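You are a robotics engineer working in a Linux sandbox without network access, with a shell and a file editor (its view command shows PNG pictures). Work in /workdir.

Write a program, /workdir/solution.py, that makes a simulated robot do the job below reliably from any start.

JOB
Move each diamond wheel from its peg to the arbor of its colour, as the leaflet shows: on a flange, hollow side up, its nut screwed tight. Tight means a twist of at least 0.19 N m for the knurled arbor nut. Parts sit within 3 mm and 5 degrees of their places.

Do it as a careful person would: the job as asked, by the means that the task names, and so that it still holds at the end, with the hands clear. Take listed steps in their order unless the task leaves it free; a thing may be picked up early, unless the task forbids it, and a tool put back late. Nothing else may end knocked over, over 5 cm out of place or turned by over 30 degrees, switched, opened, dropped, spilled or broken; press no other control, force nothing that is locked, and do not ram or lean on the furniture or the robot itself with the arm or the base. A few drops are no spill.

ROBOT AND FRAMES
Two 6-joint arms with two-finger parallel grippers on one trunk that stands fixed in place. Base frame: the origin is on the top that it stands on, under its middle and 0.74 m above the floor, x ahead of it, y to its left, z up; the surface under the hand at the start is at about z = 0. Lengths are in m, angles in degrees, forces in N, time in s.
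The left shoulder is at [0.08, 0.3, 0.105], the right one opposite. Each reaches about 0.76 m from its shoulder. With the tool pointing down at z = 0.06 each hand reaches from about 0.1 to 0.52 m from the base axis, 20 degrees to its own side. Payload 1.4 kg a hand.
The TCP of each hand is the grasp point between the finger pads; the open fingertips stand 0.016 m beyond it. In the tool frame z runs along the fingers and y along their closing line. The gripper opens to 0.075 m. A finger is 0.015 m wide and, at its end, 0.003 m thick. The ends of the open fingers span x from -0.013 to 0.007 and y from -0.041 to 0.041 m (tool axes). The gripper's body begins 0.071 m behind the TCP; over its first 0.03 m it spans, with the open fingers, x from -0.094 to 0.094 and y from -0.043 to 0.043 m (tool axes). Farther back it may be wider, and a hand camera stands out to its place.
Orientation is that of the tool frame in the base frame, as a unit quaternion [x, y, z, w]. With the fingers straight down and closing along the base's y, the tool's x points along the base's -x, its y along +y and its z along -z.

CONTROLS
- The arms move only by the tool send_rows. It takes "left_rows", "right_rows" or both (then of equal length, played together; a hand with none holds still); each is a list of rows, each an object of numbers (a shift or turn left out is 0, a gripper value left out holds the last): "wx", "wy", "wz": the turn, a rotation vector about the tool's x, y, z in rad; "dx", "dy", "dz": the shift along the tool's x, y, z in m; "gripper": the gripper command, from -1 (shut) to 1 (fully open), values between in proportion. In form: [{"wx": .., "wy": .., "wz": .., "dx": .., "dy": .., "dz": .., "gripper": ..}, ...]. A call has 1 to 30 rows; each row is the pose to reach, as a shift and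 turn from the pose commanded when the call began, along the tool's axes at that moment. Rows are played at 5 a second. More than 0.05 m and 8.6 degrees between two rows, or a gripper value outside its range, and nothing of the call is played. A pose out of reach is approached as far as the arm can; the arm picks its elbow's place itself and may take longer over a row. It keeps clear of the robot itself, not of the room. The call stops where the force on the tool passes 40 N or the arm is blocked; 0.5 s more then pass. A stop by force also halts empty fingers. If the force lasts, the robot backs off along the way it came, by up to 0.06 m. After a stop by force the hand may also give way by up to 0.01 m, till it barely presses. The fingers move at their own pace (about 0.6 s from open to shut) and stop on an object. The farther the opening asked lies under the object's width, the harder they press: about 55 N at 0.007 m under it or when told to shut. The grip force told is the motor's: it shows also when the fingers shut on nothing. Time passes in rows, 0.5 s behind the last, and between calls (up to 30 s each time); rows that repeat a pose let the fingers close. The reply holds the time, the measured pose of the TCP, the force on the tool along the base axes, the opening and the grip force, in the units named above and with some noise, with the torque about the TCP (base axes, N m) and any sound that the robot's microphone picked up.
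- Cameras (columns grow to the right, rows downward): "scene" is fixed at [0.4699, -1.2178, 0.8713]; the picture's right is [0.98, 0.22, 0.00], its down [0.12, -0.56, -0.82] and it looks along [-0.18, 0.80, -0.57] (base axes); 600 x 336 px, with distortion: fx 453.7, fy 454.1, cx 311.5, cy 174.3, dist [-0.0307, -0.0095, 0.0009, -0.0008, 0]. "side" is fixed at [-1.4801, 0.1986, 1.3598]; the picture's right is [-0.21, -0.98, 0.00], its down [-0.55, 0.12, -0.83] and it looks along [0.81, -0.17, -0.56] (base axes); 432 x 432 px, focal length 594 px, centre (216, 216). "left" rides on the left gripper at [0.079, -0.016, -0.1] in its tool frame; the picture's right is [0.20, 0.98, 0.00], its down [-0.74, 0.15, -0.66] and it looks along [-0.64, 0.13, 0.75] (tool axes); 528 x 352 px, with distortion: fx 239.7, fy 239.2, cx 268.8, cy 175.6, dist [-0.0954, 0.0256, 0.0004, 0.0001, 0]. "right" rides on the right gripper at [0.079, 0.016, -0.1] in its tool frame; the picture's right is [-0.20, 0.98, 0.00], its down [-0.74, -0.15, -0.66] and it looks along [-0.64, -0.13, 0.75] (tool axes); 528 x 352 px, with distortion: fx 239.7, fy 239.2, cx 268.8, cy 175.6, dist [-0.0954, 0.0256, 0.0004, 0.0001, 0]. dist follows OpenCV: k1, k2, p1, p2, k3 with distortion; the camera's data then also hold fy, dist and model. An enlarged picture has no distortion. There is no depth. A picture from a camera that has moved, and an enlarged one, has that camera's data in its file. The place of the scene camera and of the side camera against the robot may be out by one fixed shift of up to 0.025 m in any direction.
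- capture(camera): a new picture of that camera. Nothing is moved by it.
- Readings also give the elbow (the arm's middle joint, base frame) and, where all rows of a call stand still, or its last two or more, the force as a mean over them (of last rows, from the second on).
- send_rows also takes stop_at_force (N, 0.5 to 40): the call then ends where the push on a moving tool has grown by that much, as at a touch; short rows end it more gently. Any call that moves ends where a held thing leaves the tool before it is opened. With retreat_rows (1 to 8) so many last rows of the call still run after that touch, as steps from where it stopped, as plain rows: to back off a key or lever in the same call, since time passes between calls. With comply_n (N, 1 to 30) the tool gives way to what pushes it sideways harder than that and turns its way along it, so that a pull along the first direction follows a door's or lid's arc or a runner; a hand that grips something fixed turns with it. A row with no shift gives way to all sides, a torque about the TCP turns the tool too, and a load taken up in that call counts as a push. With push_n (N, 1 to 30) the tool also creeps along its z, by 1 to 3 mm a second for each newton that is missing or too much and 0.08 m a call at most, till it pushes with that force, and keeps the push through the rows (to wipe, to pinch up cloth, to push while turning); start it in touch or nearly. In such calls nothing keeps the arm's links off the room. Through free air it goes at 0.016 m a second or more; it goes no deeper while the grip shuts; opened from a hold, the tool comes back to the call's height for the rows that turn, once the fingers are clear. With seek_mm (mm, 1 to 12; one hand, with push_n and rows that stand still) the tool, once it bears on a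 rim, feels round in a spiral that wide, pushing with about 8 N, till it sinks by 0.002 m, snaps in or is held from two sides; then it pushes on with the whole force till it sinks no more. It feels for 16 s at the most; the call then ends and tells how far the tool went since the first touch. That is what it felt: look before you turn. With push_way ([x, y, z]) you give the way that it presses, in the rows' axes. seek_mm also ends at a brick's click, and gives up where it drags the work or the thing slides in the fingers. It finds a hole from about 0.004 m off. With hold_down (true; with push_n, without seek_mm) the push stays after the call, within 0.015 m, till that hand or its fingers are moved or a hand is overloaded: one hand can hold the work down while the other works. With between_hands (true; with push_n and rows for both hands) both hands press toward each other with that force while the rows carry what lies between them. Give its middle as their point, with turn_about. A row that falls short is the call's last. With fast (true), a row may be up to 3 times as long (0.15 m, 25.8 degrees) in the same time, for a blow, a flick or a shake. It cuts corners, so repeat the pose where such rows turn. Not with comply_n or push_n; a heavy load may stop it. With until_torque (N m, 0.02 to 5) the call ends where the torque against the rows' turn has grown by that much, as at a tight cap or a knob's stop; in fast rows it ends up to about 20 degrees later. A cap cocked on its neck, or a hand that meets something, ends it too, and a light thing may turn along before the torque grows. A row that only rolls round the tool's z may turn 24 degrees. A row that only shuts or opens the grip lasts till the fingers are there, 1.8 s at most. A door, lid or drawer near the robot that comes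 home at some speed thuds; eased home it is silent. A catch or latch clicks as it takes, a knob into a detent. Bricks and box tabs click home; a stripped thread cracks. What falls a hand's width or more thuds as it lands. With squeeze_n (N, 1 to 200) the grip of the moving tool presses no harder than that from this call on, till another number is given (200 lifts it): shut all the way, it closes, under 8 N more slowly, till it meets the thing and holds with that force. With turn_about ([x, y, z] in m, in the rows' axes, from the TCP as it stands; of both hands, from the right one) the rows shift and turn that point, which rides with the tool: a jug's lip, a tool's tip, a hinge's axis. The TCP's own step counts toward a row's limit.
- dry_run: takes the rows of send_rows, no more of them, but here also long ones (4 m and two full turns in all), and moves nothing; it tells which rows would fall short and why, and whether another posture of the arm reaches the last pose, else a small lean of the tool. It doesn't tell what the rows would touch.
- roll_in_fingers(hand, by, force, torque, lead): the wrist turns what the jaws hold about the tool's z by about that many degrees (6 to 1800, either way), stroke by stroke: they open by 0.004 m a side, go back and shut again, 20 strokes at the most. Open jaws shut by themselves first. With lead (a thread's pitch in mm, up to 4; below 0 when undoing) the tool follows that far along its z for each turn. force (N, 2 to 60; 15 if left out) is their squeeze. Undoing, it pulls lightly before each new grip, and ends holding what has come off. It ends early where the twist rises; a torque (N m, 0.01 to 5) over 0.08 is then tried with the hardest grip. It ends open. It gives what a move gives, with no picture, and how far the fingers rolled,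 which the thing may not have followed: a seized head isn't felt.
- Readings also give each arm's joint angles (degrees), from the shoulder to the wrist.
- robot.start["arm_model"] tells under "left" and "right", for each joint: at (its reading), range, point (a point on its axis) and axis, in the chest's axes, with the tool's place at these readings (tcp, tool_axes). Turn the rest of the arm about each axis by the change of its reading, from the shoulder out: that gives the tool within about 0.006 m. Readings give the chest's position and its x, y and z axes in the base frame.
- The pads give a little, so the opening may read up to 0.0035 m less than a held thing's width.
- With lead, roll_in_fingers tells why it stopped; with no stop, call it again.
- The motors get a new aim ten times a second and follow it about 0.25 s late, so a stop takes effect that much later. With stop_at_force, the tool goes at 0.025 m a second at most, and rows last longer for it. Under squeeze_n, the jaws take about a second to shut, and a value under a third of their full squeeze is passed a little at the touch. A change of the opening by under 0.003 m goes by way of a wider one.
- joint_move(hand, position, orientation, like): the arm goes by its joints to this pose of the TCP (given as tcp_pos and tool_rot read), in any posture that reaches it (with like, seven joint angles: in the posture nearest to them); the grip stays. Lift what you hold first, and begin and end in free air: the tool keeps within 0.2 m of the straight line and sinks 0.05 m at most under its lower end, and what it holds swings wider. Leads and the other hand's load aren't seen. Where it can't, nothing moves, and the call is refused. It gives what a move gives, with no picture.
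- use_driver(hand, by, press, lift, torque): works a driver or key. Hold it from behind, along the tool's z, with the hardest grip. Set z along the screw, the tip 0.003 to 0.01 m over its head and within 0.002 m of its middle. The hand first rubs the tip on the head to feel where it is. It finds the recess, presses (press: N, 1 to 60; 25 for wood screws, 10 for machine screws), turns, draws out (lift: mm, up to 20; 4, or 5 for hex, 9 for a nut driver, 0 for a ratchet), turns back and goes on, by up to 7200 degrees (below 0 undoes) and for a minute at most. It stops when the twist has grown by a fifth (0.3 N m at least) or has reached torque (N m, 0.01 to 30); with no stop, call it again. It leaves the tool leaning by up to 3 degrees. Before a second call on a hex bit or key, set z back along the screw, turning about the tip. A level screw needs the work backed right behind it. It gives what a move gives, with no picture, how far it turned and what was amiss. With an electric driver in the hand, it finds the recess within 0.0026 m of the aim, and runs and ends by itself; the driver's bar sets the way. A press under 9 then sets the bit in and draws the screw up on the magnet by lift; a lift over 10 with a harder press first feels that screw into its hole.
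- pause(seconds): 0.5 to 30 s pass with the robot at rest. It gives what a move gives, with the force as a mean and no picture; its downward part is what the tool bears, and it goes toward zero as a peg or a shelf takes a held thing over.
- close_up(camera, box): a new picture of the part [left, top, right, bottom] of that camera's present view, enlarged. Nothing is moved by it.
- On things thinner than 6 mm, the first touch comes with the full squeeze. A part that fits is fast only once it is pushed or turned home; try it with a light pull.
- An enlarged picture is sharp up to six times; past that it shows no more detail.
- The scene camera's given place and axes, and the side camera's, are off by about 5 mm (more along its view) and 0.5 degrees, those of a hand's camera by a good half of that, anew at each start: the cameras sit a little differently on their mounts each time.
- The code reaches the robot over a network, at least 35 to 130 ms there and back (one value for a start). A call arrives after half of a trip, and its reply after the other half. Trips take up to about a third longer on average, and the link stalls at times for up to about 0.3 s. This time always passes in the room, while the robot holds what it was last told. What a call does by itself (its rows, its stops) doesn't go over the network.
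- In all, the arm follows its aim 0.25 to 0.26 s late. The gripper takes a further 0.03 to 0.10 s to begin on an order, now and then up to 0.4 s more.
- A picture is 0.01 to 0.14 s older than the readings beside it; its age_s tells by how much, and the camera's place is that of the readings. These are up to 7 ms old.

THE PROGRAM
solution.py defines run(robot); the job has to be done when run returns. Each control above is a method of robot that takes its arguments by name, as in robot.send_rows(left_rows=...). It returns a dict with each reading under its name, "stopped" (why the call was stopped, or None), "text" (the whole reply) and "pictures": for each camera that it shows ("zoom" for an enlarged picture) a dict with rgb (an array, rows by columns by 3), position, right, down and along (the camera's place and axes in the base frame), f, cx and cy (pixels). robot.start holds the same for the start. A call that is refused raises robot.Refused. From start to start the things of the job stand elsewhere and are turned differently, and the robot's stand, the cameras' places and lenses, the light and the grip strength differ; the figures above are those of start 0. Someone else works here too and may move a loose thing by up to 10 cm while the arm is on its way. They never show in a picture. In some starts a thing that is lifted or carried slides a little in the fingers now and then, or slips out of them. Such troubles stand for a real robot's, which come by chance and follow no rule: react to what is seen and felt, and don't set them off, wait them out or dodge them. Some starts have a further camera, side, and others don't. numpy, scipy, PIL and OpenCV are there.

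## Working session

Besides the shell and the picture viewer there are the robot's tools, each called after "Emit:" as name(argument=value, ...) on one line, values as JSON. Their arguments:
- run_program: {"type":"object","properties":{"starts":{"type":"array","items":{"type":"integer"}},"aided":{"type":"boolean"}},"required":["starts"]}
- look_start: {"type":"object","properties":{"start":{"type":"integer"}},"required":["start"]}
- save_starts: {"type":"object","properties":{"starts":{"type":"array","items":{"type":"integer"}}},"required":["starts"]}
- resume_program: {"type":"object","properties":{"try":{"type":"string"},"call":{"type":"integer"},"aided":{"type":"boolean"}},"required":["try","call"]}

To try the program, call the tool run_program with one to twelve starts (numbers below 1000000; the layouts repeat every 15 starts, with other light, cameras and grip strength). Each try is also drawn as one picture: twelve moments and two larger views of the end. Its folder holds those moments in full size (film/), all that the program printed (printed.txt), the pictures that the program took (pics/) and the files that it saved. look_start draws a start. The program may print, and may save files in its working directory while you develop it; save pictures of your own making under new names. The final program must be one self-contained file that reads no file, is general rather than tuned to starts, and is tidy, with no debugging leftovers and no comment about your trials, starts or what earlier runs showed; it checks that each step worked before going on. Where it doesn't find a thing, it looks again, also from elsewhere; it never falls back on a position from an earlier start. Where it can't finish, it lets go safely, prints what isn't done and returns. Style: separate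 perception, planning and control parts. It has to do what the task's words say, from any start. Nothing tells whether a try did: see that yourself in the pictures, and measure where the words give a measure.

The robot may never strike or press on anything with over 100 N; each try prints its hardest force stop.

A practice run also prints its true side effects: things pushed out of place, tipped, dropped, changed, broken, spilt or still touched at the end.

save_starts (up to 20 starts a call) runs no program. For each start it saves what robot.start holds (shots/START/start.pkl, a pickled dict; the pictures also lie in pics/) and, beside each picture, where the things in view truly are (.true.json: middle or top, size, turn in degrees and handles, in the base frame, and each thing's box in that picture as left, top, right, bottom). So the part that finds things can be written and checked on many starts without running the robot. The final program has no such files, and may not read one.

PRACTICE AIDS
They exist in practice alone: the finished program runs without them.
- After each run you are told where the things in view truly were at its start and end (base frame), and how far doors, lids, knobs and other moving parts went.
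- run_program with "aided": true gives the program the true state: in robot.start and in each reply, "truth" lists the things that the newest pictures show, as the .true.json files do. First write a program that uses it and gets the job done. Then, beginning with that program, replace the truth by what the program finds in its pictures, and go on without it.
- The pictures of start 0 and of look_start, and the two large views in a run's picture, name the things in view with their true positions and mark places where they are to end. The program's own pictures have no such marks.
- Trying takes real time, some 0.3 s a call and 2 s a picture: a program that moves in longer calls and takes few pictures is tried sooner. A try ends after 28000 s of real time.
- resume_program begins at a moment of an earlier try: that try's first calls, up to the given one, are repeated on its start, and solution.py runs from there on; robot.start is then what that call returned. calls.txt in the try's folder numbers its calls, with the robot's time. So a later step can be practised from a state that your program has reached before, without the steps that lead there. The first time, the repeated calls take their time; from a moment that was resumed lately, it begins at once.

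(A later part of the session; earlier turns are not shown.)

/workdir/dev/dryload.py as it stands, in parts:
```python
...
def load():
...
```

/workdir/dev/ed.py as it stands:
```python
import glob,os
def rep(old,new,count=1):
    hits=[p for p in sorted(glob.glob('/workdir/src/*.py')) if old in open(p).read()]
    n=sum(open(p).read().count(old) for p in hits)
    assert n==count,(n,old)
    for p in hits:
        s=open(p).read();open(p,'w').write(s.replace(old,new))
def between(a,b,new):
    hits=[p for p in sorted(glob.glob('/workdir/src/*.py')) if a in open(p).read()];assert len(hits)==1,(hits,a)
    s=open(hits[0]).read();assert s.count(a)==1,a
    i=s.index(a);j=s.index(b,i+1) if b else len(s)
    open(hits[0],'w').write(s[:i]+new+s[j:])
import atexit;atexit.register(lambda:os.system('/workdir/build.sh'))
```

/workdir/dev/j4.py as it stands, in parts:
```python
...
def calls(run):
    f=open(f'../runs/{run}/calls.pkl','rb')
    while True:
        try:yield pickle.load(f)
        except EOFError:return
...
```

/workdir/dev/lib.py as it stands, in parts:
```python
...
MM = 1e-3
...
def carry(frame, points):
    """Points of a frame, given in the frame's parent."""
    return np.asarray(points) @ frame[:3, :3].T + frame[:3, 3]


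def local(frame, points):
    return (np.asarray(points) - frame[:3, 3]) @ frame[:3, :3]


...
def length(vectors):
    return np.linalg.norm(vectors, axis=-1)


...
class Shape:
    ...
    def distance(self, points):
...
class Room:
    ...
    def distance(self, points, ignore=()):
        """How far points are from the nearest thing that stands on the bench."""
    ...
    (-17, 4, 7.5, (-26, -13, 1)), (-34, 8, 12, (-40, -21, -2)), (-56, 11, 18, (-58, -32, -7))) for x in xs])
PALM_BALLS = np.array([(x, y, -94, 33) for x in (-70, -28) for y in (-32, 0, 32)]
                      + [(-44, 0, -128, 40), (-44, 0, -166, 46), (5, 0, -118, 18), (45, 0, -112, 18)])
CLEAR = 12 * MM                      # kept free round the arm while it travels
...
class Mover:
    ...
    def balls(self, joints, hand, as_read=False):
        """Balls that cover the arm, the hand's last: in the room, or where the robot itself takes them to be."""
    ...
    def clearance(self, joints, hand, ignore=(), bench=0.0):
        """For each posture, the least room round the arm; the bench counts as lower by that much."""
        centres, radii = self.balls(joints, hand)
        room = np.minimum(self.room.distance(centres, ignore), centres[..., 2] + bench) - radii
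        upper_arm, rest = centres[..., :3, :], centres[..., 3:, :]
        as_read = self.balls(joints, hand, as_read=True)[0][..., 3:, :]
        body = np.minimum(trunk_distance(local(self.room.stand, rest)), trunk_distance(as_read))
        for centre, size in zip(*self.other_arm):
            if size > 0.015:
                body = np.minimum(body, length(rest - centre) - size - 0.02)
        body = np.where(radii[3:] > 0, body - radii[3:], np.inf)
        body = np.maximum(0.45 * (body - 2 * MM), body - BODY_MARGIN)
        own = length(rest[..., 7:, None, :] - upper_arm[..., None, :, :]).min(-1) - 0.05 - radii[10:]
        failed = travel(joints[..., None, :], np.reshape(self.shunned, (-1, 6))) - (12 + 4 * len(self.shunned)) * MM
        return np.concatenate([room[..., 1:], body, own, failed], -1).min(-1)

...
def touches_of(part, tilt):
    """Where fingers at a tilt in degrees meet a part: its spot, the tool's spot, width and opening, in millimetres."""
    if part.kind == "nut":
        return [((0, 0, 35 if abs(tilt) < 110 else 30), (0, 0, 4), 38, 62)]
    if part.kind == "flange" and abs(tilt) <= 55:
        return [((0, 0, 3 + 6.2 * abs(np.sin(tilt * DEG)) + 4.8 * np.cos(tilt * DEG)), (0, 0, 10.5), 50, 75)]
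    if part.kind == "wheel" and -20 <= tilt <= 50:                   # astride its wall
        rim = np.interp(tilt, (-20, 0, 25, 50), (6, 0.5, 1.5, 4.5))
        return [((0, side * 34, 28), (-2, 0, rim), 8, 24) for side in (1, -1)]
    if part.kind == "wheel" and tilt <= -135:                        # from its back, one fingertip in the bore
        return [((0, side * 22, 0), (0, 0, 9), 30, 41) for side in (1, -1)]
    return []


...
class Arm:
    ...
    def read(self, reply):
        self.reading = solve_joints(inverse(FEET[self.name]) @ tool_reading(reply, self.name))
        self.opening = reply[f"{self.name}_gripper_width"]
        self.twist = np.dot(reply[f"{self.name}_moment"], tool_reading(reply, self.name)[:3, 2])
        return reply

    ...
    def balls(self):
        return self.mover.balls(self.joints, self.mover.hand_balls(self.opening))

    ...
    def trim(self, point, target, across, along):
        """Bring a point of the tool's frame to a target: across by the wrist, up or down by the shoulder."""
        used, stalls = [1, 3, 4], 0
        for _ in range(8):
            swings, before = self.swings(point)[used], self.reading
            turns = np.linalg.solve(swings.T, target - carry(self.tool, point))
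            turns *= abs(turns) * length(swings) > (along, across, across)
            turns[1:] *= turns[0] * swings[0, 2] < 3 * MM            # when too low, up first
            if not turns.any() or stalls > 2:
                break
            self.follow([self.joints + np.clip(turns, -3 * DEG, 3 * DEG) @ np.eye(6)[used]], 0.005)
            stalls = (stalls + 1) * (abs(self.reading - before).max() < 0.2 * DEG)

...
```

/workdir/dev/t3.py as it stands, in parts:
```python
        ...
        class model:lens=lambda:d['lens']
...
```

```bash
cd /workdir; cat src/35_search.py | sed -n 95,210p
```

```text
    steps = np.array((4 * MM, 4 * MM, DEG))
    places = np.array(list(itertools.product(*(range(-n, n + 1) for n in (span / steps).astype(int)))))
    frames = near @ hinge(2, places[:, 2] * DEG, places * steps * (1, 1, 0))
    rows, score = LEAFLET.edges(None)[::2], -0.2 * np.sqrt(length(places))
    for shot in shots:
        view, relative = shot.views[0], inverse(shot.camera) @ frames
        grey = np.log(view.channels[..., GREY] + 5)
        sides = [(rows[:, :3] + s * rows[:, 6:9]) @ np.swapaxes(relative[:, :3, :3], 1, 2) + relative[:, None, :3, 3]
                 for s in (-4 * MM, 4 * MM)]
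        inner, outer = (sample(grey, view.project(side)) for side in sides)
        score += (np.clip(inner - outer, -0.1, 0.25) * view.shows(sides[1], 8) * (inner > np.median(grey))).sum(1)
    return frames[np.argmax(score)] if score.max() > 2 else None


def ring_response(grey, radius):
    """How well the edges round each cell line up with a circle of that radius in cells."""
    slope = cv2.Sobel(grey, cv2.CV_32F, 1, 0) + 1j * cv2.Sobel(grey, cv2.CV_32F, 0, 1)
    field = slope ** 2 / (abs(slope) ** 2 + 14.0 ** 2)
    y, x = np.mgrid[-int(radius) - 3:int(radius) + 4, -int(radius) - 3:int(radius) + 4]
    ring = np.exp(-(np.hypot(x, y) - radius) ** 2)
    kernel = ring * np.exp(2j * np.arctan2(y, x)) / ring.sum()
    return sum(cv2.filter2D(part(field).astype(np.float32), -1, part(kernel)) for part in (np.real, np.imag))


def likely_spots(shot, part):
    """Points on the bench where the middle of such a part may be showing, likeliest first."""
    step, view, eye = 2 * MM, shot.views[-1], shot.camera[:3, 3]
    height = part.shape.height if part.kind == "flange" else part.shape.height / 2
    grid = level_grid(BENCH_LOW, BENCH_HIGH, height, step)
    seen = local(shot.camera, grid)
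    behind = (eye + (grid - eye) * eye[2] / (eye[2] - height))[..., :2]
    shown = view.shows(seen, 2) & (length(seen) < 2.8 * eye[2]) & ((behind > BENCH_LOW) & (behind < BENCH_HIGH)).all(-1)
    grey = sample(view.channels[..., GREY].copy(), np.clip(view.project(seen), 0, view.size - 1))

    def mean(values, cells):
        total, count = (cv2.blur(np.float32(a), (cells, cells)) for a in (values * shown, shown))
        return total / (count + 0.02)

    if part.kind == "flange":
        score = 0.55 * ring_response(grey, 24.7 * MM / step) + 0.45 * ring_response(grey, 11 * MM / step)
    elif part.kind == "nut":
        dark = np.clip(1 - mean(grey, 15) / (mean(grey, 61) + 1), 0, 1)
        score = dark - mean(sample(view.painted(), view.project(seen)).max(2), 15) / 2
    else:
        score = mean(sample(view.painted(), view.project(seen))[..., part.colour], 33)
    whole = cv2.blur(np.float32(shown), (31, 31)) > 0.93
    return [grid[cell] + UP * (part.shape.height / 2 - height) for cell in peaks_of(score * whole, 0.2, 17, 30)]


def resting_turns(part):
    """The turns, other than upright, in which a fallen part may come to rest."""
    tilts = {"flange": (12, 28, 60, 88), "wheel": (8, 19, 32, 48, 68, 90, 165, 180), "nut": (20, 68, 87, 106, 180)}
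    return [hinge(2, heading) @ hinge(0, tilt * DEG) for tilt in tilts[part.kind]
            for heading in np.linspace(0, 2 * np.pi, 1 + int(19 * np.sin(tilt * DEG) ** 0.6), endpoint=False)]


def edge_rises(shot, rows, slides, half):
    """How clearly each edge shows (-1 to 1, zero out of view) when shifted by each of some slides."""
    view, across = shot.views[-1], half * edge_normals(shot.camera[:3, 3], rows)
    sides = [local(shot.camera, rows[:, :3] + slides + side * across) for side in (-1, 1)]
    inner, outer = (sample(view.channels, view.project(side))[:, range(len(rows)), rows[:, 9].astype(int)]
                    for side in sides)
    rise = np.where(rows[:, 10] == EITHER, abs(inner - outer), (inner - outer) * rows[:, 10])
    return np.tanh(rise / 15) * view.shows(sides[0]) * view.shows(sides[1])


def side_weights(shot, rows):
    """Weights for edge rows, adding up to one, under which each side of a thing counts alike."""
    across = edge_normals(shot.camera[:3, 3], rows) @ shot.camera[:3, :2]
    sides = np.round(np.arctan2(*across.T) / (45 * DEG)).astype(int) % 8
    weights = 1 / (np.bincount(sides)[sides] + 4)
    return weights / weights.sum()


def outline_rows(part, frame, eye):
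    """The edge rows that part a thing from what is behind it. A nut is the darker of the two."""
    rows, _ = visible_edges(eye, [part], [frame], [0])
    behind = rows[:, :3] + 1.5 * MM * edge_normals(eye, rows) + 0.1 * unit(rows[:, :3] - eye)
    rows = rows[~part.shape.hides(local(frame, behind), local(frame, eye))]
    if part.kind == "nut":
        rows[:, 10] = LESS
    return rows


def outline_share(shot, part, frame, others):
    """How much of a part's outline shows, each side counting alike; a third may be hidden."""
    eye = shot.camera[:3, 3]
    rows = outline_rows(part, frame, eye)
    normals = edge_normals(eye, rows)
    rises = edge_rises(shot, rows, np.linspace(-MM, MM, 3)[:, None, None] * normals, 1.3 * MM).max(0)
    weights = side_weights(shot, rows)
    shown = shot.views[-1].shows(local(shot.camera, rows[:, :3]))
    for body in others:
        shown &= ~body.shape.hides(local(body.pose, rows[:, :3]), local(body.pose, eye))
    return max(weights @ (rises * shown), 0) / max(weights @ shown, 2 / 3)


def brightness(shot, points):
    """How bright the brighter of some points show, against the picture as a whole."""
    view = shot.views[-1]
    grey = sample(view.channels, view.project(local(shot.camera, points)))[:, GREY]
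    return np.percentile(grey, 80) / (np.median(view.channels[..., GREY]) + 1)


def slide_match(shot, part, frames, span):
    """Slide each pose over the level to where the part's edges show most; best first."""
    slides = level_grid((-span, -span), (span + MM, span + MM), 0, 2.5 * MM).reshape(-1, 1, 3)
    eye, found = shot.camera[:3, 3], []
    for frame in frames:
        rows = outline_rows(part, frame, eye) if part.kind == "nut" else visible_edges(eye, [part], [frame], [0])[0]
        score = edge_rises(shot, rows, slides, 1.8 * MM) @ side_weights(shot, rows)
        found.append((score.max(), shift(*slides[score.argmax(), 0]) @ frame))
    return [frame for _, frame in sorted(found, key=lambda match: -match[0])]
```

```bash
cd /workdir; cat dev/j4.py dev/zz.py dev/sh.py; ls runs/018_start2001/o | head -30; ls runs/018_start2001 runs/018_start2001/film; grep -n "FORCE\|did not close" runs/018_start200*/log.txt | cut -c1-150 | head -70
```

```text
import pickle,numpy as np,glob
def calls(run):
    f=open(f'../runs/{run}/calls.pkl','rb')
    while True:
        try:yield pickle.load(f)
        except EOFError:return
if __name__=='__main__':
  np.set_printoptions(suppress=True,linewidth=200,precision=0)
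  for d in sorted(glob.glob('../runs/016_*')):
    A=[]
    for k,kw,r in calls(d[8:]):
        if k=='send_rows':
            h='left' if 'left_rows' in kw else 'right';a=r[h+'_joint angles'];A.append((a[4],a[6]))
    A=np.reshape(A,(-1,2));print(d[8:],np.array([A[abs(A[:,1]-c)<10,0].max(initial=0) for c in range(-100,101,20)]))
"""zz.py COLS SCALE run:n,n ... raw pictures of calls"""
import sys,numpy as np,cv2
from j4 import calls
from base import sheet
ims=[]
for a in sys.argv[3:]:
    run,ns=a.split(':');ns=list(map(int,ns.split(',')))
    for n,(k,kw,r) in enumerate(calls(run)):
        if n in ns:
            for p in r['pictures'].values():
                im=cv2.resize(np.array(p['rgb']),(528,352));cv2.putText(im,f'{run[4:]} {n}',(4,14),0,.5,(255,255,0),1);ims.append(im)
        if n>=max(ns):break
sheet(ims,int(sys.argv[1]),'../v/a.png',float(sys.argv[2]))
import sys,glob,cv2
from base import sheet
# sh.py cols scale run:n,n ...
ims=[]
for a in sys.argv[3:]:
    run,ns=a.split(':')
    for n in ns.split(','):
        for f in sorted(glob.glob(f'/workdir/runs/{run}/o/{int(n):04}_*.jpg'))[-1:]:
            im=cv2.imread(f)[...,::-1]
            im=cv2.resize(im[:,-528:] if im.shape[1]==1056 else im,(528,352)).copy();cv2.putText(im,run+' '+n,(5,20),0,.6,(255,60,60),2);ims.append(im)
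sheet(ims,int(sys.argv[1]),'/workdir/v/a.png',float(sys.argv[2]))
0005_ident.jpg
0006_ident.jpg
0007_ident.jpg
0008_ident.jpg
0009_ident.jpg
0010_ident.jpg
0011_ident.jpg
0012_ident.jpg
0012_search.jpg
0014_ident.jpg
0015_ident.jpg
0016_ident.jpg
0017_ident.jpg
0018_ident.jpg
0019_ident.jpg
0019_search.jpg
0021_ident.jpg
0022_ident.jpg
0023_ident.jpg
0024_ident.jpg
0025_ident.jpg
0026_ident.jpg
0027_ident.jpg
0028_ident.jpg
0028_search.jpg
0030_ident.jpg
0031_ident.jpg
0032_ident.jpg
0033_ident.jpg
0034_ident.jpg
runs/018_start2001:
calls.pkl
calls.txt
film
film.png
log.txt
o
pics
printed.txt
solution.py

runs/018_start2001/film:
00_0s.png
01_45s.png
02_82s.png
03_140s.png
04_205s.png
05_329s.png
06_458s.png
07_670s.png
08_787s.png
09_976s.png
10_1144s.png
11_1359s.png
runs/018_start2001/log.txt:74:  109 #72 t54 FORCE flange 90 -35 [ 207. -140. 25.]
runs/018_start2001/log.txt:94:  130 #88 t88 PRINT Setback: the fingers did not close on the flange.
runs/018_start2001/log.txt:97:  133 #89 t93 FORCE flange 90 -35 [ 87. -140. 25.]
runs/018_start2001/log.txt:117:  152 #105 t124 PRINT Setback: the fingers did not close on the flange.
runs/018_start2001/log.txt:120:  155 #106 t127 FORCE flange 90 -40 [ 244. -246. 25.]
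runs/018_start2001/log.txt:140:  174 #122 t157 PRINT Setback: the fingers did not close on the flange.
runs/018_start2001/log.txt:257:  337 #206 t311 FORCE blue wheel 90 50 [ 200. -126. 38.]
runs/018_start2001/log.txt:294:  419 #232 t364 FORCE blue wheel 90 50 [-372. 33. 38.]
runs/018_start2001/log.txt:462:  744 #356 t592 FORCE nut 90 50 [ 160. -138. 19.]
runs/018_start2001/log.txt:512:  798 #393 t659 PRINT Setback: the fingers did not close on the nut.
runs/018_start2001/log.txt:721: 1089 #577 t1104 PRINT Setback: the fingers did not close on the nut.
runs/018_start2002/log.txt:61:   96 #59 t49 FORCE flange 90 45 [ 180. -233. 25.]
runs/018_start2002/log.txt:111:  109 #65 t62 FORCE flange 90 45 [ 180. -233. 25.]
runs/018_start2002/log.txt:161:  116 #71 t70 FORCE flange 90 45 [ 184. -234. 25.]
runs/018_start2002/log.txt:999: 1708 #839 t1093 FORCE blue wheel 90 50 [ 113. -228. 38.]
runs/018_start2002/log.txt:1025: 1738 #859 t1137 FORCE blue wheel 180 -135 [ 180. -240. 28.]
runs/018_start2002/log.txt:1043: 1753 #874 t1170 PRINT Setback: the fingers did not close on the blue wheel.
runs/018_start2002/log.txt:1046: 1754 #875 t1172 FORCE blue wheel 180 -135 [ 240. -120. 28.]
runs/018_start2002/log.txt:1053: 1757 #880 t1176 FORCE blue wheel 180 -135 [ 180. -240. 28.]
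runs/018_start2002/log.txt:1399: 1966 #1038 t1461 FORCE nut 90 50 [ 109. -201. 19.]
runs/018_start2002/log.txt:1425: 1987 #1059 t1497 FORCE nut 180 135 [ 60. -140. 44.]
runs/018_start2002/log.txt:1446: 2003 #1076 t1532 PRINT Setback: the fingers did not close on the nut.
runs/018_start2002/log.txt:1449: 2005 #1077 t1535 FORCE nut 180 135 [ 0. -140. 44.]
runs/018_start2002/log.txt:1478: 2030 #1101 t1575 FORCE none
runs/018_start2003/log.txt:49:   71 #46 t40 FORCE flange 90 35 [ 77. -134. 25.]
runs/018_start2003/log.txt:182:  259 #144 t215 FORCE blue wheel 90 50 [ 160. -234. 38.]
runs/018_start2003/log.txt:349:  540 #265 t428 FORCE nut 90 50 [ 129. -181. 19.]
runs/018_start2003/log.txt:374:  582 #285 t466 FORCE nut 180 135 [ 100. -140. 44.]
runs/018_start2003/log.txt:478:  818 #367 t640 PRINT Setback: the fingers did not close on the nut.
runs/018_start2003/log.txt:690: 1112 #555 t1092 PRINT Setback: the fingers did not close on the nut.
runs/018_start2004/log.txt:151:  213 #148 t95 FORCE flange 90 40 [-383. -194. 25.]
runs/018_start2004/log.txt:198:  228 #154 t109 FORCE flange 90 40 [-323. -234. 25.]
runs/018_start2004/log.txt:245:  238 #160 t117 FORCE flange 90 40 [-363. -134. 25.]
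runs/018_start2004/log.txt:400:  393 #244 t254 FORCE green wheel 90 50 [-280. -106. 38.]
runs/018_start2004/log.txt:453:  494 #282 t336 PRINT Setback: the fingers did not close on the green wheel.
runs/018_start2004/log.txt:559:  704 #359 t492 PRINT Setback: the fingers did not close on the green wheel.
runs/018_start2004/log.txt:635:  807 #417 t593 FORCE nut 90 40 [-280. -262. 19.]
runs/018_start2004/log.txt:764:  978 #529 t854 PRINT Setback: the fingers did not close on the nut.
runs/018_start2004/log.txt:873: 1125 #627 t1097 PRINT Setback: the fingers did not close on the nut.
runs/018_start2005/log.txt:60:   94 #57 t48 FORCE flange 90 35 [ 180. -193. 25.]
runs/018_start2005/log.txt:195:  283 #152 t222 FORCE blue wheel 90 50 [ 200. -234. 38.]
runs/018_start2005/log.txt:222:  339 #173 t262 FORCE blue wheel 180 -135 [ 260. -240. 28.]
runs/018_start2005/log.txt:236:  360 #184 t288 PRINT Setback: the fingers did not close on the blue wheel.
runs/018_start2005/log.txt:239:  363 #185 t290 FORCE blue wheel 180 -135 [ 300. -180. 28.]
runs/018_start2005/log.txt:246:  370 #190 t294 FORCE blue wheel 180 -135 [ 260. -240. 28.]
runs/018_start2005/log.txt:260:  380 #200 t310 PRINT Setback: the fingers did not close on the blue wheel.
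runs/018_start2005/log.txt:402:  630 #302 t496 FORCE nut 90 -50 [ 180. -178. 19.]
runs/018_start2005/log.txt:410:  669 #307 t507 FORCE nut 90 40 [ 240. -198. 19.]
runs/018_start2005/log.txt:417:  687 #312 t519 FORCE nut 90 -50 [ 240. -198. 19.]
runs/018_start2005/log.txt:442:  737 #331 t561 FORCE nut 180 -130 [ 120. -140. 44.]
runs/018_start2005/log.txt:462:  756 #347 t596 PRINT Setback: the fingers did not close on the nut.
runs/018_start2005/log.txt:465:  759 #348 t598 FORCE nut 180 -130 [ 260. -220. 44.]
runs/018_start2006/log.txt:60:   85 #57 t41 FORCE flange 90 -35 [ 247. -240. 25.]
runs/018_start2006/log.txt:81:  102 #74 t74 PRINT Setback: the fingers did not close on the flange.
runs/018_start2006/log.txt:84:  104 #75 t77 FORCE flange 90 -35 [ 247. -240. 25.]
runs/018_start2006/log.txt:94:  115 #83 t88 FORCE flange 90 -35 [ 226. -184. 25.]
```

```bash
cd /workdir; for s in 2001:105 2001:122 2001:393 2001:577 2002:874 2002:1076 2003:367 2003:555 2004:359 2004:529 2004:627 2005:184 2005:347 2006:74; do r=${s%:*}; n=${s#*:}; echo "-- $s"; W=150 ./lg 018_start$r $((n-16)) $n | grep -E "trim|jaws" | tail -3 | tr '\n' ';' ; echo; done; cat > dev/c1.py <<'E'
import sys,pickle,glob
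from lib import *
from j4 import calls
np.set_printoptions(suppress=True,linewidth=200,precision=1)
run=sys.argv[1];ns=list(map(int,sys.argv[2:]))
f=[p for p in sorted(glob.glob(f'../runs/{run}/o/*_job.pkl')) if int(p.split('/')[-1][:4])>=max(ns)][0]
job=pickle.load(open(f,'rb'));arm=job.working
print(arm.name,'foot',arm.model.foot[:3,3]*1e3,'stand',job.room.stand[:3,3]*1e3)
for n,(k,kw,r) in enumerate(calls(run)):
    if n in ns:
        arm.read(r);c,rad=arm.balls();T=arm.tool
        d=job.room.distance(c)-rad;b=c[:,2]-rad
        print(n,'tcp',T[:3,3]*1e3,'z',T[:3,2]*100,'x',T[:3,0]*100,r[arm.name+'_force'],r[arm.name+'_moment'])
        for i in np.argsort(d)[:3]:print('   obst',i,local(T,c[i])*1e3,c[i]*1e3,round(d[i]*1e3,1))
        for i in list(np.argsort(b)[:1])+[46+np.argmin(b[46:]),np.argmin(b[:10])]:print('   bench',i,local(T,c[i])*1e3,round(b[i]*1e3,1))
    if n>max(ns):break
E
cd dev; python c1.py 018_start2001 79 82 86;  python c1.py 018_start2004 273 276 280
```

```text
-- 2001:105
#94 t98  trim None [-0.9 -0.3 -3.2];#103 t120  trim None [ 1.9 1.7 37. ];#104 t121  jaws 66.2 65.6;
-- 2001:122
#111 t132  trim None [-0. -1. -3.4];#120 t154  trim None [ 2.5 0.8 26.5];#121 t155  jaws 75.0 74.8;
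-- 2001:393
#382 t634  trim None [0.4 0.5 2.6];#391 t656  trim None [ 9.4 -4. 28.8];#392 t657  jaws 62.0 61.6;
-- 2001:577
#566 t1077  trim None [-1.5 1. -1.4];#575 t1100  trim None [ 20.5 -10.7 46.9];#576 t1101  jaws 62.0 61.6;
-- 2002:874
#871 t1164  trim None [ 0.6 -0.1 -0.3];#872 t1166  jaws 0.0 25.7;#873 t1167  jaws 41.0 40.8;
-- 2002:1076
#1065 t1507  trim None [ 2. -0.3 0.7];#1074 t1528  trim None [3.8 3.9 6.8];#1075 t1529  jaws 62.0 61.9;
-- 2003:367
#356 t614  trim None [ 0.3 -0.1 -6.2];#365 t636  trim None [11.7 -6.3 31.1];#366 t638  jaws 62.0 62.0;
-- 2003:555
#547 t1075  trim None [ 0. -0.2 2. ];#553 t1088  trim None [ 1.2 -1.1 5.4];#554 t1090  jaws 62.0 62.0;
-- 2004:359
#348 t461  trim None [ 1.3 -0.2 -0.7];#357 t488  trim None [-3. -1.5 5.4];#358 t489  jaws 24.0 24.1;
-- 2004:529
#518 t826  trim None [1.3 0.1 0.6];#527 t850  trim None [-19.1 11. 45.3];#528 t851  jaws 62.0 61.6;
-- 2004:627
#616 t1068  trim None [-0.6 0.8 -3.6];#625 t1093  trim None [-27.5 17. 54.6];#626 t1094  jaws 62.0 61.9;
-- 2005:184
#181 t281  trim None [1.4 0.1 0.2];#182 t283  jaws 0.0 25.4;#183 t284  jaws 41.0 41.4;
-- 2005:347
#336 t569  trim None [ 1.7 -0.7 4.6];#345 t592  trim None [ 8. 8.9 15.1];#346 t593  jaws 62.0 62.1;
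-- 2006:74
#63 t49  trim None [-1.2 -0.7 0.2];#72 t70  trim None [ 2.7 3.4 41.5];#73 t72  jaws 66.2 65.5;
right foot [-107.3 -261.5    0. ] stand [-355.1  -85.1    0. ]
79 tcp [ -79.3 -155.4   23.6] z [-51.5 -29.2 -80.6] x [-69.6 -40.8  59.1] [-2.3, -0.7, 7.5] [0.1, -1.09, -0.31]
   obst 0 [ 123.1  -62.  -107.8] [ -78.4 -227.8  182.9] -25.0
   obst 25 [-58.   48.4 -56. ] [-34.4 -73.5  34.8] 11.3
   obst 29 [  0.  -38.9  13.3] [ -66.6 -192.9   12.6] 11.6
   bench 28 [ -4.  -38.9  13.3] 8.0
   bench 46 [-70. -32. -94.] 24.7
   bench 9 [ -96.8   15.4 -166.3] 52.5
82 tcp [ -78.1 -154.    33.2] z [-60.5 -31.  -73.4] x [-62.3 -38.9  67.8] [1.3, -6.6, 12.9] [0.29, -1.95, -0.8]
   obst 0 [124.1 -56.6 -90.2] [ -72.9 -223.5  181.2] -23.3
   obst 28 [ -4.  -38.7  13.3] [ -64.5 -190.2   19.2] 12.2
   obst 25 [-58.   48.2 -56. ] [-32.  -72.3  37. ] 12.4
   bench 43 [-58.  -48.2 -56. ] 15.0
   bench 46 [-70. -32. -94.] 20.4
   bench 9 [ -97.7   11.7 -166.3] 41.5
86 tcp [ -73.5 -153.4   45.4] z [-71.7 -32.2 -61.8] x [-50.6 -36.8  78. ] [4.7, -1.0, 11.3] [-0.33, -1.34, 0.18]
   obst 0 [122.7 -47.5 -67.1] [ -64.8 -218.4  177.8] -21.0
   obst 48 [-70.  32. -94.] [ 14.  -69.5  52.1] 9.6
   obst 9 [ -98.7    5.8 -166.3] [ 93.  -58.5  71.8] 11.5
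   bench 43 [-58.  -48.4 -56. ] 11.9
   bench 46 [-70. -32. -94.] 12.7
   bench 9 [ -98.7    5.8 -166.3] 23.8
left foot [  -2.6 -190.2    0. ] stand [ 293.6 -235.6    0. ]
273 tcp [-266.7 -142.8   56.5] z [ -3.8  86.6 -49.9] x [-6.6 49.6 86.6] [-1.6, -1.5, 5.2] [0.05, 0.79, 0.06]
   obst 0 [  55.9  212.6 -120.8] [ -53.8 -205.7  173.3] -21.4
   obst 10 [-4.  13.4 13.3] [-253.6 -132.4   46.9] 3.3
   obst 14 [-3.  13.9  6. ] [-252.9 -138.2   51.4] 3.8
   bench 46 [-70. -32. -94.] 8.5
   bench 46 [-70. -32. -94.] 8.5
   bench 9 [ -78.7  -42.7 -166.3] 21.6
276 tcp [-276.5 -149.    69.3] z [ -5.7  92.  -38.7] x [-15.9  37.4  91.4] [-3.2, 2.2, 9.5] [0.14, 1.24, -0.16]
   obst 0 [  34.3  220.8 -107.2] [ -58.3 -209.8  169.7] -19.8
   obst 30 [  4.3 -13.4  13.3] [-291.2 -136.7   66.4] -0.2
   obst 10 [-4.  13.4 13.3] [-263.5 -136.7   62.1] 0.5
   bench 46 [-70. -32. -94.] 4.6
   bench 46 [-70. -32. -94.] 4.6
   bench 9 [ -80.4  -41.2 -166.3] 6.9
280 tcp [-290.6 -157.3   85.6] z [ -5.4  95.9 -28. ] x [-29.7  25.2  92.1] [0.4, 0.8, 5.8] [0.0, -0.06, -0.02]
   obst 0 [ -8.2 231.2 -88.2] [ -63.  -213.3  165.5] -18.3
   obst 29 [  0.  -13.4  13.3] [-304.  -146.4   78.3] 7.0
   obst 28 [ -4.  -13.4  13.3] [-302.9 -147.4   74.6] 7.4
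   bench 9 [ -81.1  -40.6 -166.3] -1.6
   bench 46 [-70. -32. -94.] 5.8
   bench 9 [ -81.1  -40.6 -166.3] -1.6
```

View /workdir/runs/018_start2001/film/02_82s.png

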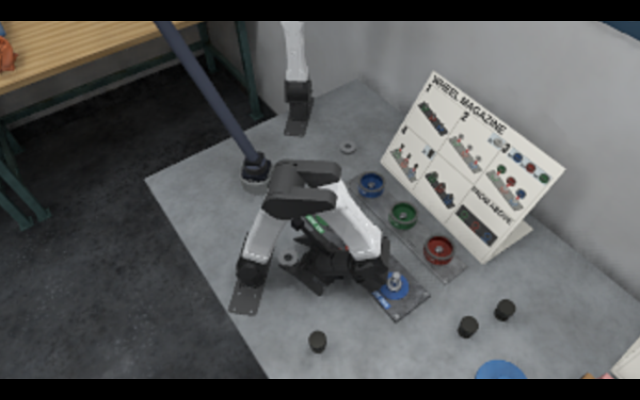

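```bash
cd /workdir/dev; cat > c2.py <<'E'
import sys,pickle,glob
from lib import *
from j4 import calls
np.set_printoptions(suppress=True,linewidth=200,precision=0)
for a in sys.argv[1:]:
  run,es=a.split(':');run='018_start'+run;es=list(map(int,es.split(',')))
  C=[]
  for n,(k,kw,r) in enumerate(calls(run)):
    r.pop('pictures',None);C.append(r)
    if n>max(es):break
  for e in es:
    f=[p for p in sorted(glob.glob(f'../runs/{run}/o/*_job.pkl')) if int(p.split('/')[-1][:4])>=e][0]
    job=pickle.load(open(f,'rb'));arm=job.working;print(run,e)
    for n in (e-10,e-9,e-8,e-6,e-4):
        r=C[n];arm.read(r);T=arm.tool;F=np.array(r[arm.name+'_force']);M=np.array(r[arm.name+'_moment'])
        cs=carry(T,np.array([(-94,s*43,-71) for s in(1,-1)])*MM)*1e3
        print('  ',n,'z %.1f'%(T[2,3]*1e3),'up',T[2,:3]*100,'F',F,'lever %.0f'%(1e3*length(M[:2])/max(F[2],1)),cs[0],cs[1])
E
python c2.py 2001:105,122,393,577 2003:367,555 2004:529,627 2006:74 2005:347
```

```text
018_start2001 105
   95 z 24.6 up [ 59.   0. -81.] F [ 2. -1.  3.] lever 170 [-14. -52.  27.] [  39. -120.   27.]
   96 z 26.4 up [ 60.   1. -80.] F [ 3. -3. 10.] lever 126 [-14. -52.  27.] [  38. -120.   26.]
   97 z 29.5 up [ 63.   1. -78.] F [ 2. -4. 11.] lever 149 [-14. -52.  26.] [  39. -120.   25.]
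   99 z 37.8 up [ 69.   0. -73.] F [ 5. -4. 14.] lever 132 [-13. -51.  25.] [  39. -119.   25.]
   101 z 44.7 up [ 74.   2. -67.] F [ 4. -4. 14.] lever 128 [-12. -51.  23.] [  40. -119.   22.]
018_start2001 122
   112 z 21.0 up [ 66.  -1. -75.] F [2. 0. 2.] lever 444 [ 11. -73.  12.] [  44. -153.   13.]
   113 z 20.9 up [ 66.  -1. -75.] F [1. 1. 4.] lever 126 [ 12. -74.  12.] [  44. -153.   13.]
   114 z 22.5 up [ 67.  -1. -74.] F [3. 1. 6.] lever 160 [ 12. -74.  12.] [  44. -153.   13.]
   116 z 27.5 up [ 71.  -1. -71.] F [ 3. -1. 11.] lever 132 [ 12. -73.  11.] [  45. -153.   12.]
   118 z 33.6 up [ 75.  -1. -66.] F [ 4. -2. 13.] lever 142 [ 13. -73.  10.] [  45. -152.   10.]
018_start2001 393
   383 z 26.8 up [ 69.  -0. -73.] F [0. 1. 1.] lever 269 [ 209. -295.   13.] [ 123. -295.   14.]
   384 z 27.3 up [ 69.  -0. -72.] F [-2.  4.  5.] lever 154 [ 209. -295.   13.] [ 123. -294.   13.]
   385 z 29.7 up [ 71.   0. -70.] F [-3.  2.  7.] lever 164 [ 210. -295.   13.] [ 124. -293.   13.]
   387 z 33.3 up [ 74.  -0. -68.] F [-4.  4. 10.] lever 151 [ 209. -295.   12.] [ 123. -292.   12.]
   389 z 40.4 up [ 78.  -2. -63.] F [-5.  2. 12.] lever 159 [ 209. -295.   11.] [ 124. -290.   12.]
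018_start2001 577
   567 z 25.5 up [ 68.  -0. -73.] F [0. 3. 1.] lever 228 [ 209. -296.   13.] [ 123. -296.   13.]
   568 z 26.5 up [ 69.  -0. -72.] F [-2.  4.  6.] lever 117 [ 209. -296.   13.] [ 123. -295.   13.]
   569 z 31.9 up [ 73.  -1. -69.] F [-5.  2.  8.] lever 169 [ 211. -296.   12.] [ 125. -293.   13.]
   571 z 41.5 up [ 78.  -4. -62.] F [-7.  3. 12.] lever 137 [ 211. -296.   10.] [ 125. -292.   14.]
   573 z 53.5 up [ 84.  -9. -54.] F [-7. -1. 13.] lever 130 [ 210. -297.    9.] [ 125. -290.   17.]
018_start2003 367
   357 z 26.8 up [ 69.  -0. -72.] F [0. 1. 1.] lever 115 [ 287. -346.   13.] [ 201. -346.   14.]
   358 z 27.9 up [ 70.  -0. -71.] F [-2.  5.  2.] lever 243 [ 287. -346.   13.] [ 201. -345.   13.]
   359 z 31.8 up [ 73.  -1. -69.] F [-1. -1.  4.] lever 157 [ 287. -345.   12.] [ 201. -344.   13.]
   361 z 37.1 up [ 76.  -2. -65.] F [-4.  3.  8.] lever 134 [ 287. -346.   11.] [ 201. -343.   13.]
   363 z 43.3 up [ 79.  -5. -61.] F [-2.  2. 10.] lever 116 [ 287. -347.   10.] [ 201. -343.   14.]
018_start2003 555Traceback (most recent call last):
  File "/workdir/dev/c2.py", line 15, in <module>
    r=C[n];arm.read(r);T=arm.tool;F=np.array(r[arm.name+'_force']);M=np.array(r[arm.name+'_moment'])
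           ~~~~~~~~^^^
  File "/workdir/dev/lib.py", line 1476, in read
    self.reading = solve_joints(inverse(FEET[self.name]) @ tool_reading(reply, self.name))
                                                           ~~~~~~~~~~~~^^^^^^^^^^^^^^^^^^
  File "/workdir/dev/lib.py", line 149, in tool_reading
    return pose(Rotation.from_quat(reply[f"{hand}_tool_rot"]).as_rotvec(), reply[f"{hand}_tcp_pos"])
                                   ~~~~~^^^^^^^^^^^^^^^^^^^^
KeyError: 'right_tool_rot'
```

```bash
cd /workdir; cp -r src old/src_0320; grep -n "def edges" -A32 src/20_shapes.py; cd dev; cat > e1.py <<'E'
from ed import *
rep('''PALM_BALLS = np.array([(x, y, -94, 33) for x in (-70, -28) for y in (-32, 0, 32)]
''','''PALM_BALLS = np.array([(x, y, z, r) for x, z, r in ((-86, -72, 20), (-70, -94, 33), (-28, -94, 33)) for y in (-32, 0, 32)]
''')
rep('''the bench counts as lower by that much."""''','''for the fingertips the bench counts as lower by that much."""''')
rep("centres[..., 2] + bench) - radii","centres[..., 2] + bench * (radii < 6 * MM)) - radii")
rep("[room[..., 1:], body, own, failed]","[room[..., 2:], body, own, failed]")
rep("(0, 0, 9), 30, 41)","(0, 0, 9), 27, 41)")
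rep('''        used, stalls = [1, 3, 4], 0
        for _ in range(8):
            swings, before = self.swings(point)[used], self.reading
            turns = np.linalg.solve(swings.T, target - carry(self.tool, point))
''','''        used, stalls, nearest = [1, 3, 4], 0, np.inf
        for _ in range(8):
            swings, before, miss = self.swings(point)[used], self.reading, target - carry(self.tool, point)
            turns, nearest = np.linalg.solve(swings.T, miss), min(nearest, length(miss))
''')
rep("if not turns.any() or stalls > 2:","if not turns.any() or stalls > 2 or length(miss) > nearest + 5 * MM:")
E
python e1.py; cd ..; grep -n "PLAN\|PRINT" runs/018_start1008/log.txt | cut -c1-170 | head -20;  grep -n "PLAN\|PRINT" runs/018_start1006/log.txt | cut -c1-170 | head -12; cat dev/t.py
```

```text
46:    def edges(self, eye):
47-        rows = list(self.lines)
48-        rings = [r for r in self.rings if eye[2] > r[1] * MM] + [r for r in self.under if eye[2] < r[1] * MM]
49-        for radius, z, half, channel, sense in rings:
50-            out = circle(int(24 + 1.2 * radius))
51-            out = out[half * (out @ eye - radius * MM) >= 0]
52-            rows.append(edge_rows((out * radius + UP * z) * MM, np.cross(UP, out), out, channel, sense))
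53-        for radius, bottom, top, channel, sense in self.walls:
54-            if length(eye[:2]) > 1.5 * radius * MM:
55-                for side in (1, -1):
56-                    angle = np.arctan2(eye[1], eye[0]) + side * np.arccos(radius * MM / length(eye[:2]))
57-                    out = np.array([np.cos(angle), np.sin(angle), 0])
58-                    ends = [(out * radius + UP * z) * MM for z in (bottom, top)]
59-                    rows.append(line_rows(*ends, out, channel, sense, int(2 + (top - bottom) / 4)))
60-        return np.vstack(rows)
61-
62-    def hides(self, points, eye, grow=-0.6 * MM):
63-        """Which points lie behind the solid, grown by that much."""
64-        hidden = np.zeros(len(points), bool)
65-        ray = eye - points
66-        rise = np.where(abs(ray[:, 2]) < 1e-9, 1e-9, ray[:, 2])
67-        closest = -(points[:, :2] * ray[:, :2]).sum(1) / ((ray[:, :2] ** 2).sum(1) + 1e-12)
68-        for inner, outer, bottom, top in self.tubes:
69-            ends = [np.clip((z - points[:, 2]) / rise, 0, 1) for z in (bottom - grow, top + grow)]
70-            first, last = np.minimum(*ends), np.maximum(*ends)
71-            radii = [length(points[:, :2] + ray[:, :2] * t[:, None])
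72-                     for t in (first, last, np.clip(closest, first, last))]
73-            through_wall = (np.maximum(radii[0], radii[1]) > inner - grow) | (inner == 0)
74-            hidden |= (last > first) & (radii[2] < outer + grow) & through_wall
75-        return hidden
76-
77-    def distance(self, points):
78-        radius, z = length(points[..., :2]), points[..., 2]
119:  152 #111 t71 PLAN flange [-259.4 -6.2 -0. ] -> blue arbor ('right', (0.0), (0.0), (75.0), ([ 75., 17., 102., 63., 2., 5.]), ([130., 0., 28.])) 0.8s
136:  173 #125 t97 PRINT Setback: the right arm was stopped: injected.
146:  190 #129 t98 PLAN flange [-259.3 299. -0. ] -> blue arbor ('left', (2.02), (-10.0), (75.0), ([ -7., 5., 119., 55., 10., -98.]), ([-300., 40., 0.])) 1.2s
172:  195 #132 t110 PRINT Setback: matmul: Input operand 1 has a mismatch in its core dimension 0, with gufunc signature (n?,k),(k,m?)->(n?,m?) (size 6 is different from 
175:  198 #132 t110 PLAN flange [-259.3 299. -0. ] -> blue arbor ('left', (2.02), (-10.0), (75.0), ([ -7., 5., 119., 55., 10., -98.]), ([-300., 40., 0.])) 1.2s
199:  198 #132 t110 PRINT Setback: matmul: Input operand 1 has a mismatch in its core dimension 0, with gufunc signature (n?,k),(k,m?)->(n?,m?) (size 6 is different from 
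202:  204 #132 t110 PLAN flange [-259.3 299. -0. ] -> blue arbor ('left', (2.02), (-10.0), (75.0), ([ -7., 5., 119., 55., 10., -98.]), ([-300., 40., 0.])) 1.4s
226:  204 #132 t110 PRINT Setback: matmul: Input operand 1 has a mismatch in its core dimension 0, with gufunc signature (n?,k),(k,m?)->(n?,m?) (size 6 is different from 
229:  211 #132 t110 PLAN flange [-259.3 299. -0. ] -> blue arbor ('left', (2.02), (-10.0), (75.0), ([ -7., 5., 119., 55., 10., -98.]), ([-300., 40., 0.])) 1.1s
253:  212 #132 t110 PRINT Setback: matmul: Input operand 1 has a mismatch in its core dimension 0, with gufunc signature (n?,k),(k,m?)->(n?,m?) (size 6 is different from 
256:  218 #132 t110 PLAN flange [-259.3 299. -0. ] -> blue arbor ('left', (2.02), (-10.0), (75.0), ([ -7., 5., 119., 55., 10., -98.]), ([-300., 40., 0.])) 1.2s
280:  218 #132 t110 PRINT Setback: matmul: Input operand 1 has a mismatch in its core dimension 0, with gufunc signature (n?,k),(k,m?)->(n?,m?) (size 6 is different from 
283:  227 #132 t110 PLAN flange [-259.3 299. -0. ] -> blue arbor ('left', (2.02), (-10.0), (75.0), ([ -7., 5., 119., 55., 10., -98.]), ([-300., 40., 0.])) 1.7s
307:  227 #132 t110 PRINT Setback: matmul: Input operand 1 has a mismatch in its core dimension 0, with gufunc signature (n?,k),(k,m?)->(n?,m?) (size 6 is different from 
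310:  232 #132 t110 PLAN flange [-259.3 299. -0. ] -> blue arbor ('left', (2.02), (-10.0), (75.0), ([ -7., 5., 119., 55., 10., -98.]), ([-300., 40., 0.])) 1.0s
334:  232 #132 t110 PRINT Setback: matmul: Input operand 1 has a mismatch in its core dimension 0, with gufunc signature (n?,k),(k,m?)->(n?,m?) (size 6 is different from 
337:  235 #132 t110 PLAN flange [-259.3 299. -0. ] -> blue arbor ('left', (2.02), (-10.0), (75.0), ([ -7., 5., 119., 55., 10., -98.]), ([-300., 40., 0.])) 0.9s
361:  236 #132 t110 PRINT Setback: matmul: Input operand 1 has a mismatch in its core dimension 0, with gufunc signature (n?,k),(k,m?)->(n?,m?) (size 6 is different from 
364:  240 #132 t110 PLAN flange [-259.3 299. -0. ] -> blue arbor ('left', (2.02), (-10.0), (75.0), ([ -7., 5., 119., 55., 10., -98.]), ([-300., 40., 0.])) 1.0s
388:  241 #132 t110 PRINT Setback: matmul: Input operand 1 has a mismatch in its core dimension 0, with gufunc signature (n?,k),(k,m?)->(n?,m?) (size 6 is different from 
45:   75 #41 t38 PLAN flange [-311.5 -35.6 -0. ] -> blue arbor ('right', (0.18), (0.0), (75.0), ([82., 25., 89., 63., -3., 6.]), ([130., 0., 28.])) 1.4s
63:   94 #56 t64 PRINT Setback: the right arm was stopped: injected.
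72:   99 #60 t65 PLAN flange [-343. 129.1 -0. ] -> blue arbor ('right', (0.44), (15.0), (75.0), ([74., 48., 51., 63., -3., -2.]), ([130., 0., 28.])) 0.5s
90:  118 #75 t93 PRINT Setback: the right arm was stopped: injected.
107:  164 #85 t104 PLAN flange [-258.9 305.1 0. ] -> blue arbor ('left', (2.09), (0.0), (75.0), ([ -6., 22., 94., 63., -0., -44.]), ([-260., -80., 0.])) 1.3s
133:  168 #87 t114 PRINT Setback: matmul: Input operand 1 has a mismatch in its core dimension 0, with gufunc signature (n?,k),(k,m?)->(n?,m?) (size 6 is different from 0
136:  174 #87 t114 PLAN flange [-258.9 305.1 0. ] -> blue arbor ('left', (2.09), (0.0), (75.0), ([ -6., 22., 94., 63., -0., -44.]), ([-260., -80., 0.])) 1.4s
160:  175 #87 t114 PRINT Setback: matmul: Input operand 1 has a mismatch in its core dimension 0, with gufunc signature (n?,k),(k,m?)->(n?,m?) (size 6 is different from 0
163:  183 #87 t114 PLAN flange [-258.9 305.1 0. ] -> blue arbor ('left', (2.09), (0.0), (75.0), ([ -6., 22., 94., 63., -0., -44.]), ([-260., -80., 0.])) 1.7s
187:  183 #87 t114 PRINT Setback: matmul: Input operand 1 has a mismatch in its core dimension 0, with gufunc signature (n?,k),(k,m?)->(n?,m?) (size 6 is different from 0
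190:  189 #87 t114 PLAN flange [-258.9 305.1 0. ] -> blue arbor ('left', (2.09), (0.0), (75.0), ([ -6., 22., 94., 63., -0., -44.]), ([-260., -80., 0.])) 1.1s
214:  189 #87 t114 PRINT Setback: matmul: Input operand 1 has a mismatch in its core dimension 0, with gufunc signature (n?,k),(k,m?)->(n?,m?) (size 6 is different from 0
import sys,time;sys.path.insert(0,'/workdir/dev')
from lib import *
import truth as TR
from show import true_room
class R:
    def pause(s,**k):return s.start
for N in map(int,sys.argv[1:]):
    r=R();r.start=TR.start(N);room=true_room(N);job=Job(r,room);t=time.time()
    a,b=job.arms
    for x,y in((a,b),(b,a)):x.mover.other_arm=y.mover.balls(y.mover.rest_posture(),y.mover.hand_balls(FULL_OPENING))
    print('==',N,a.name,np.round(a.mover.rest_posture()/DEG),np.round(b.mover.rest_posture()/DEG))
    for kind in SHAPES:
        for i in range(8):
            ch=job.choices(kind)
            if not ch:break
            part,arbor=ch[0];t=time.time();tr=plan_transfer(room,job.arms,part,arbor)
            if tr is None:print('  NONE',part,part.at,arbor);break
            print('  ',part,np.round(part.at,2)[:2],arbor if tr.goal.arbor else np.round(tr.goal.pose[:2,3],2),tr.arm.name,round(tr.cost,2),round(tr.pick.grip.tilt/DEG),round(tr.pick.opening/MM),np.round(tr.pick.joints/DEG),f'{time.time()-t:.1f}s',end=' ')
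            room.place(part,tr.goal.pose)
            if kind=='nut' and tr.goal.arbor:
                w=plan_stroke(a.mover,part,arbor);print('stroke',len(w),w and round(w[0].grip.tilt/DEG),end='')
            print()
```

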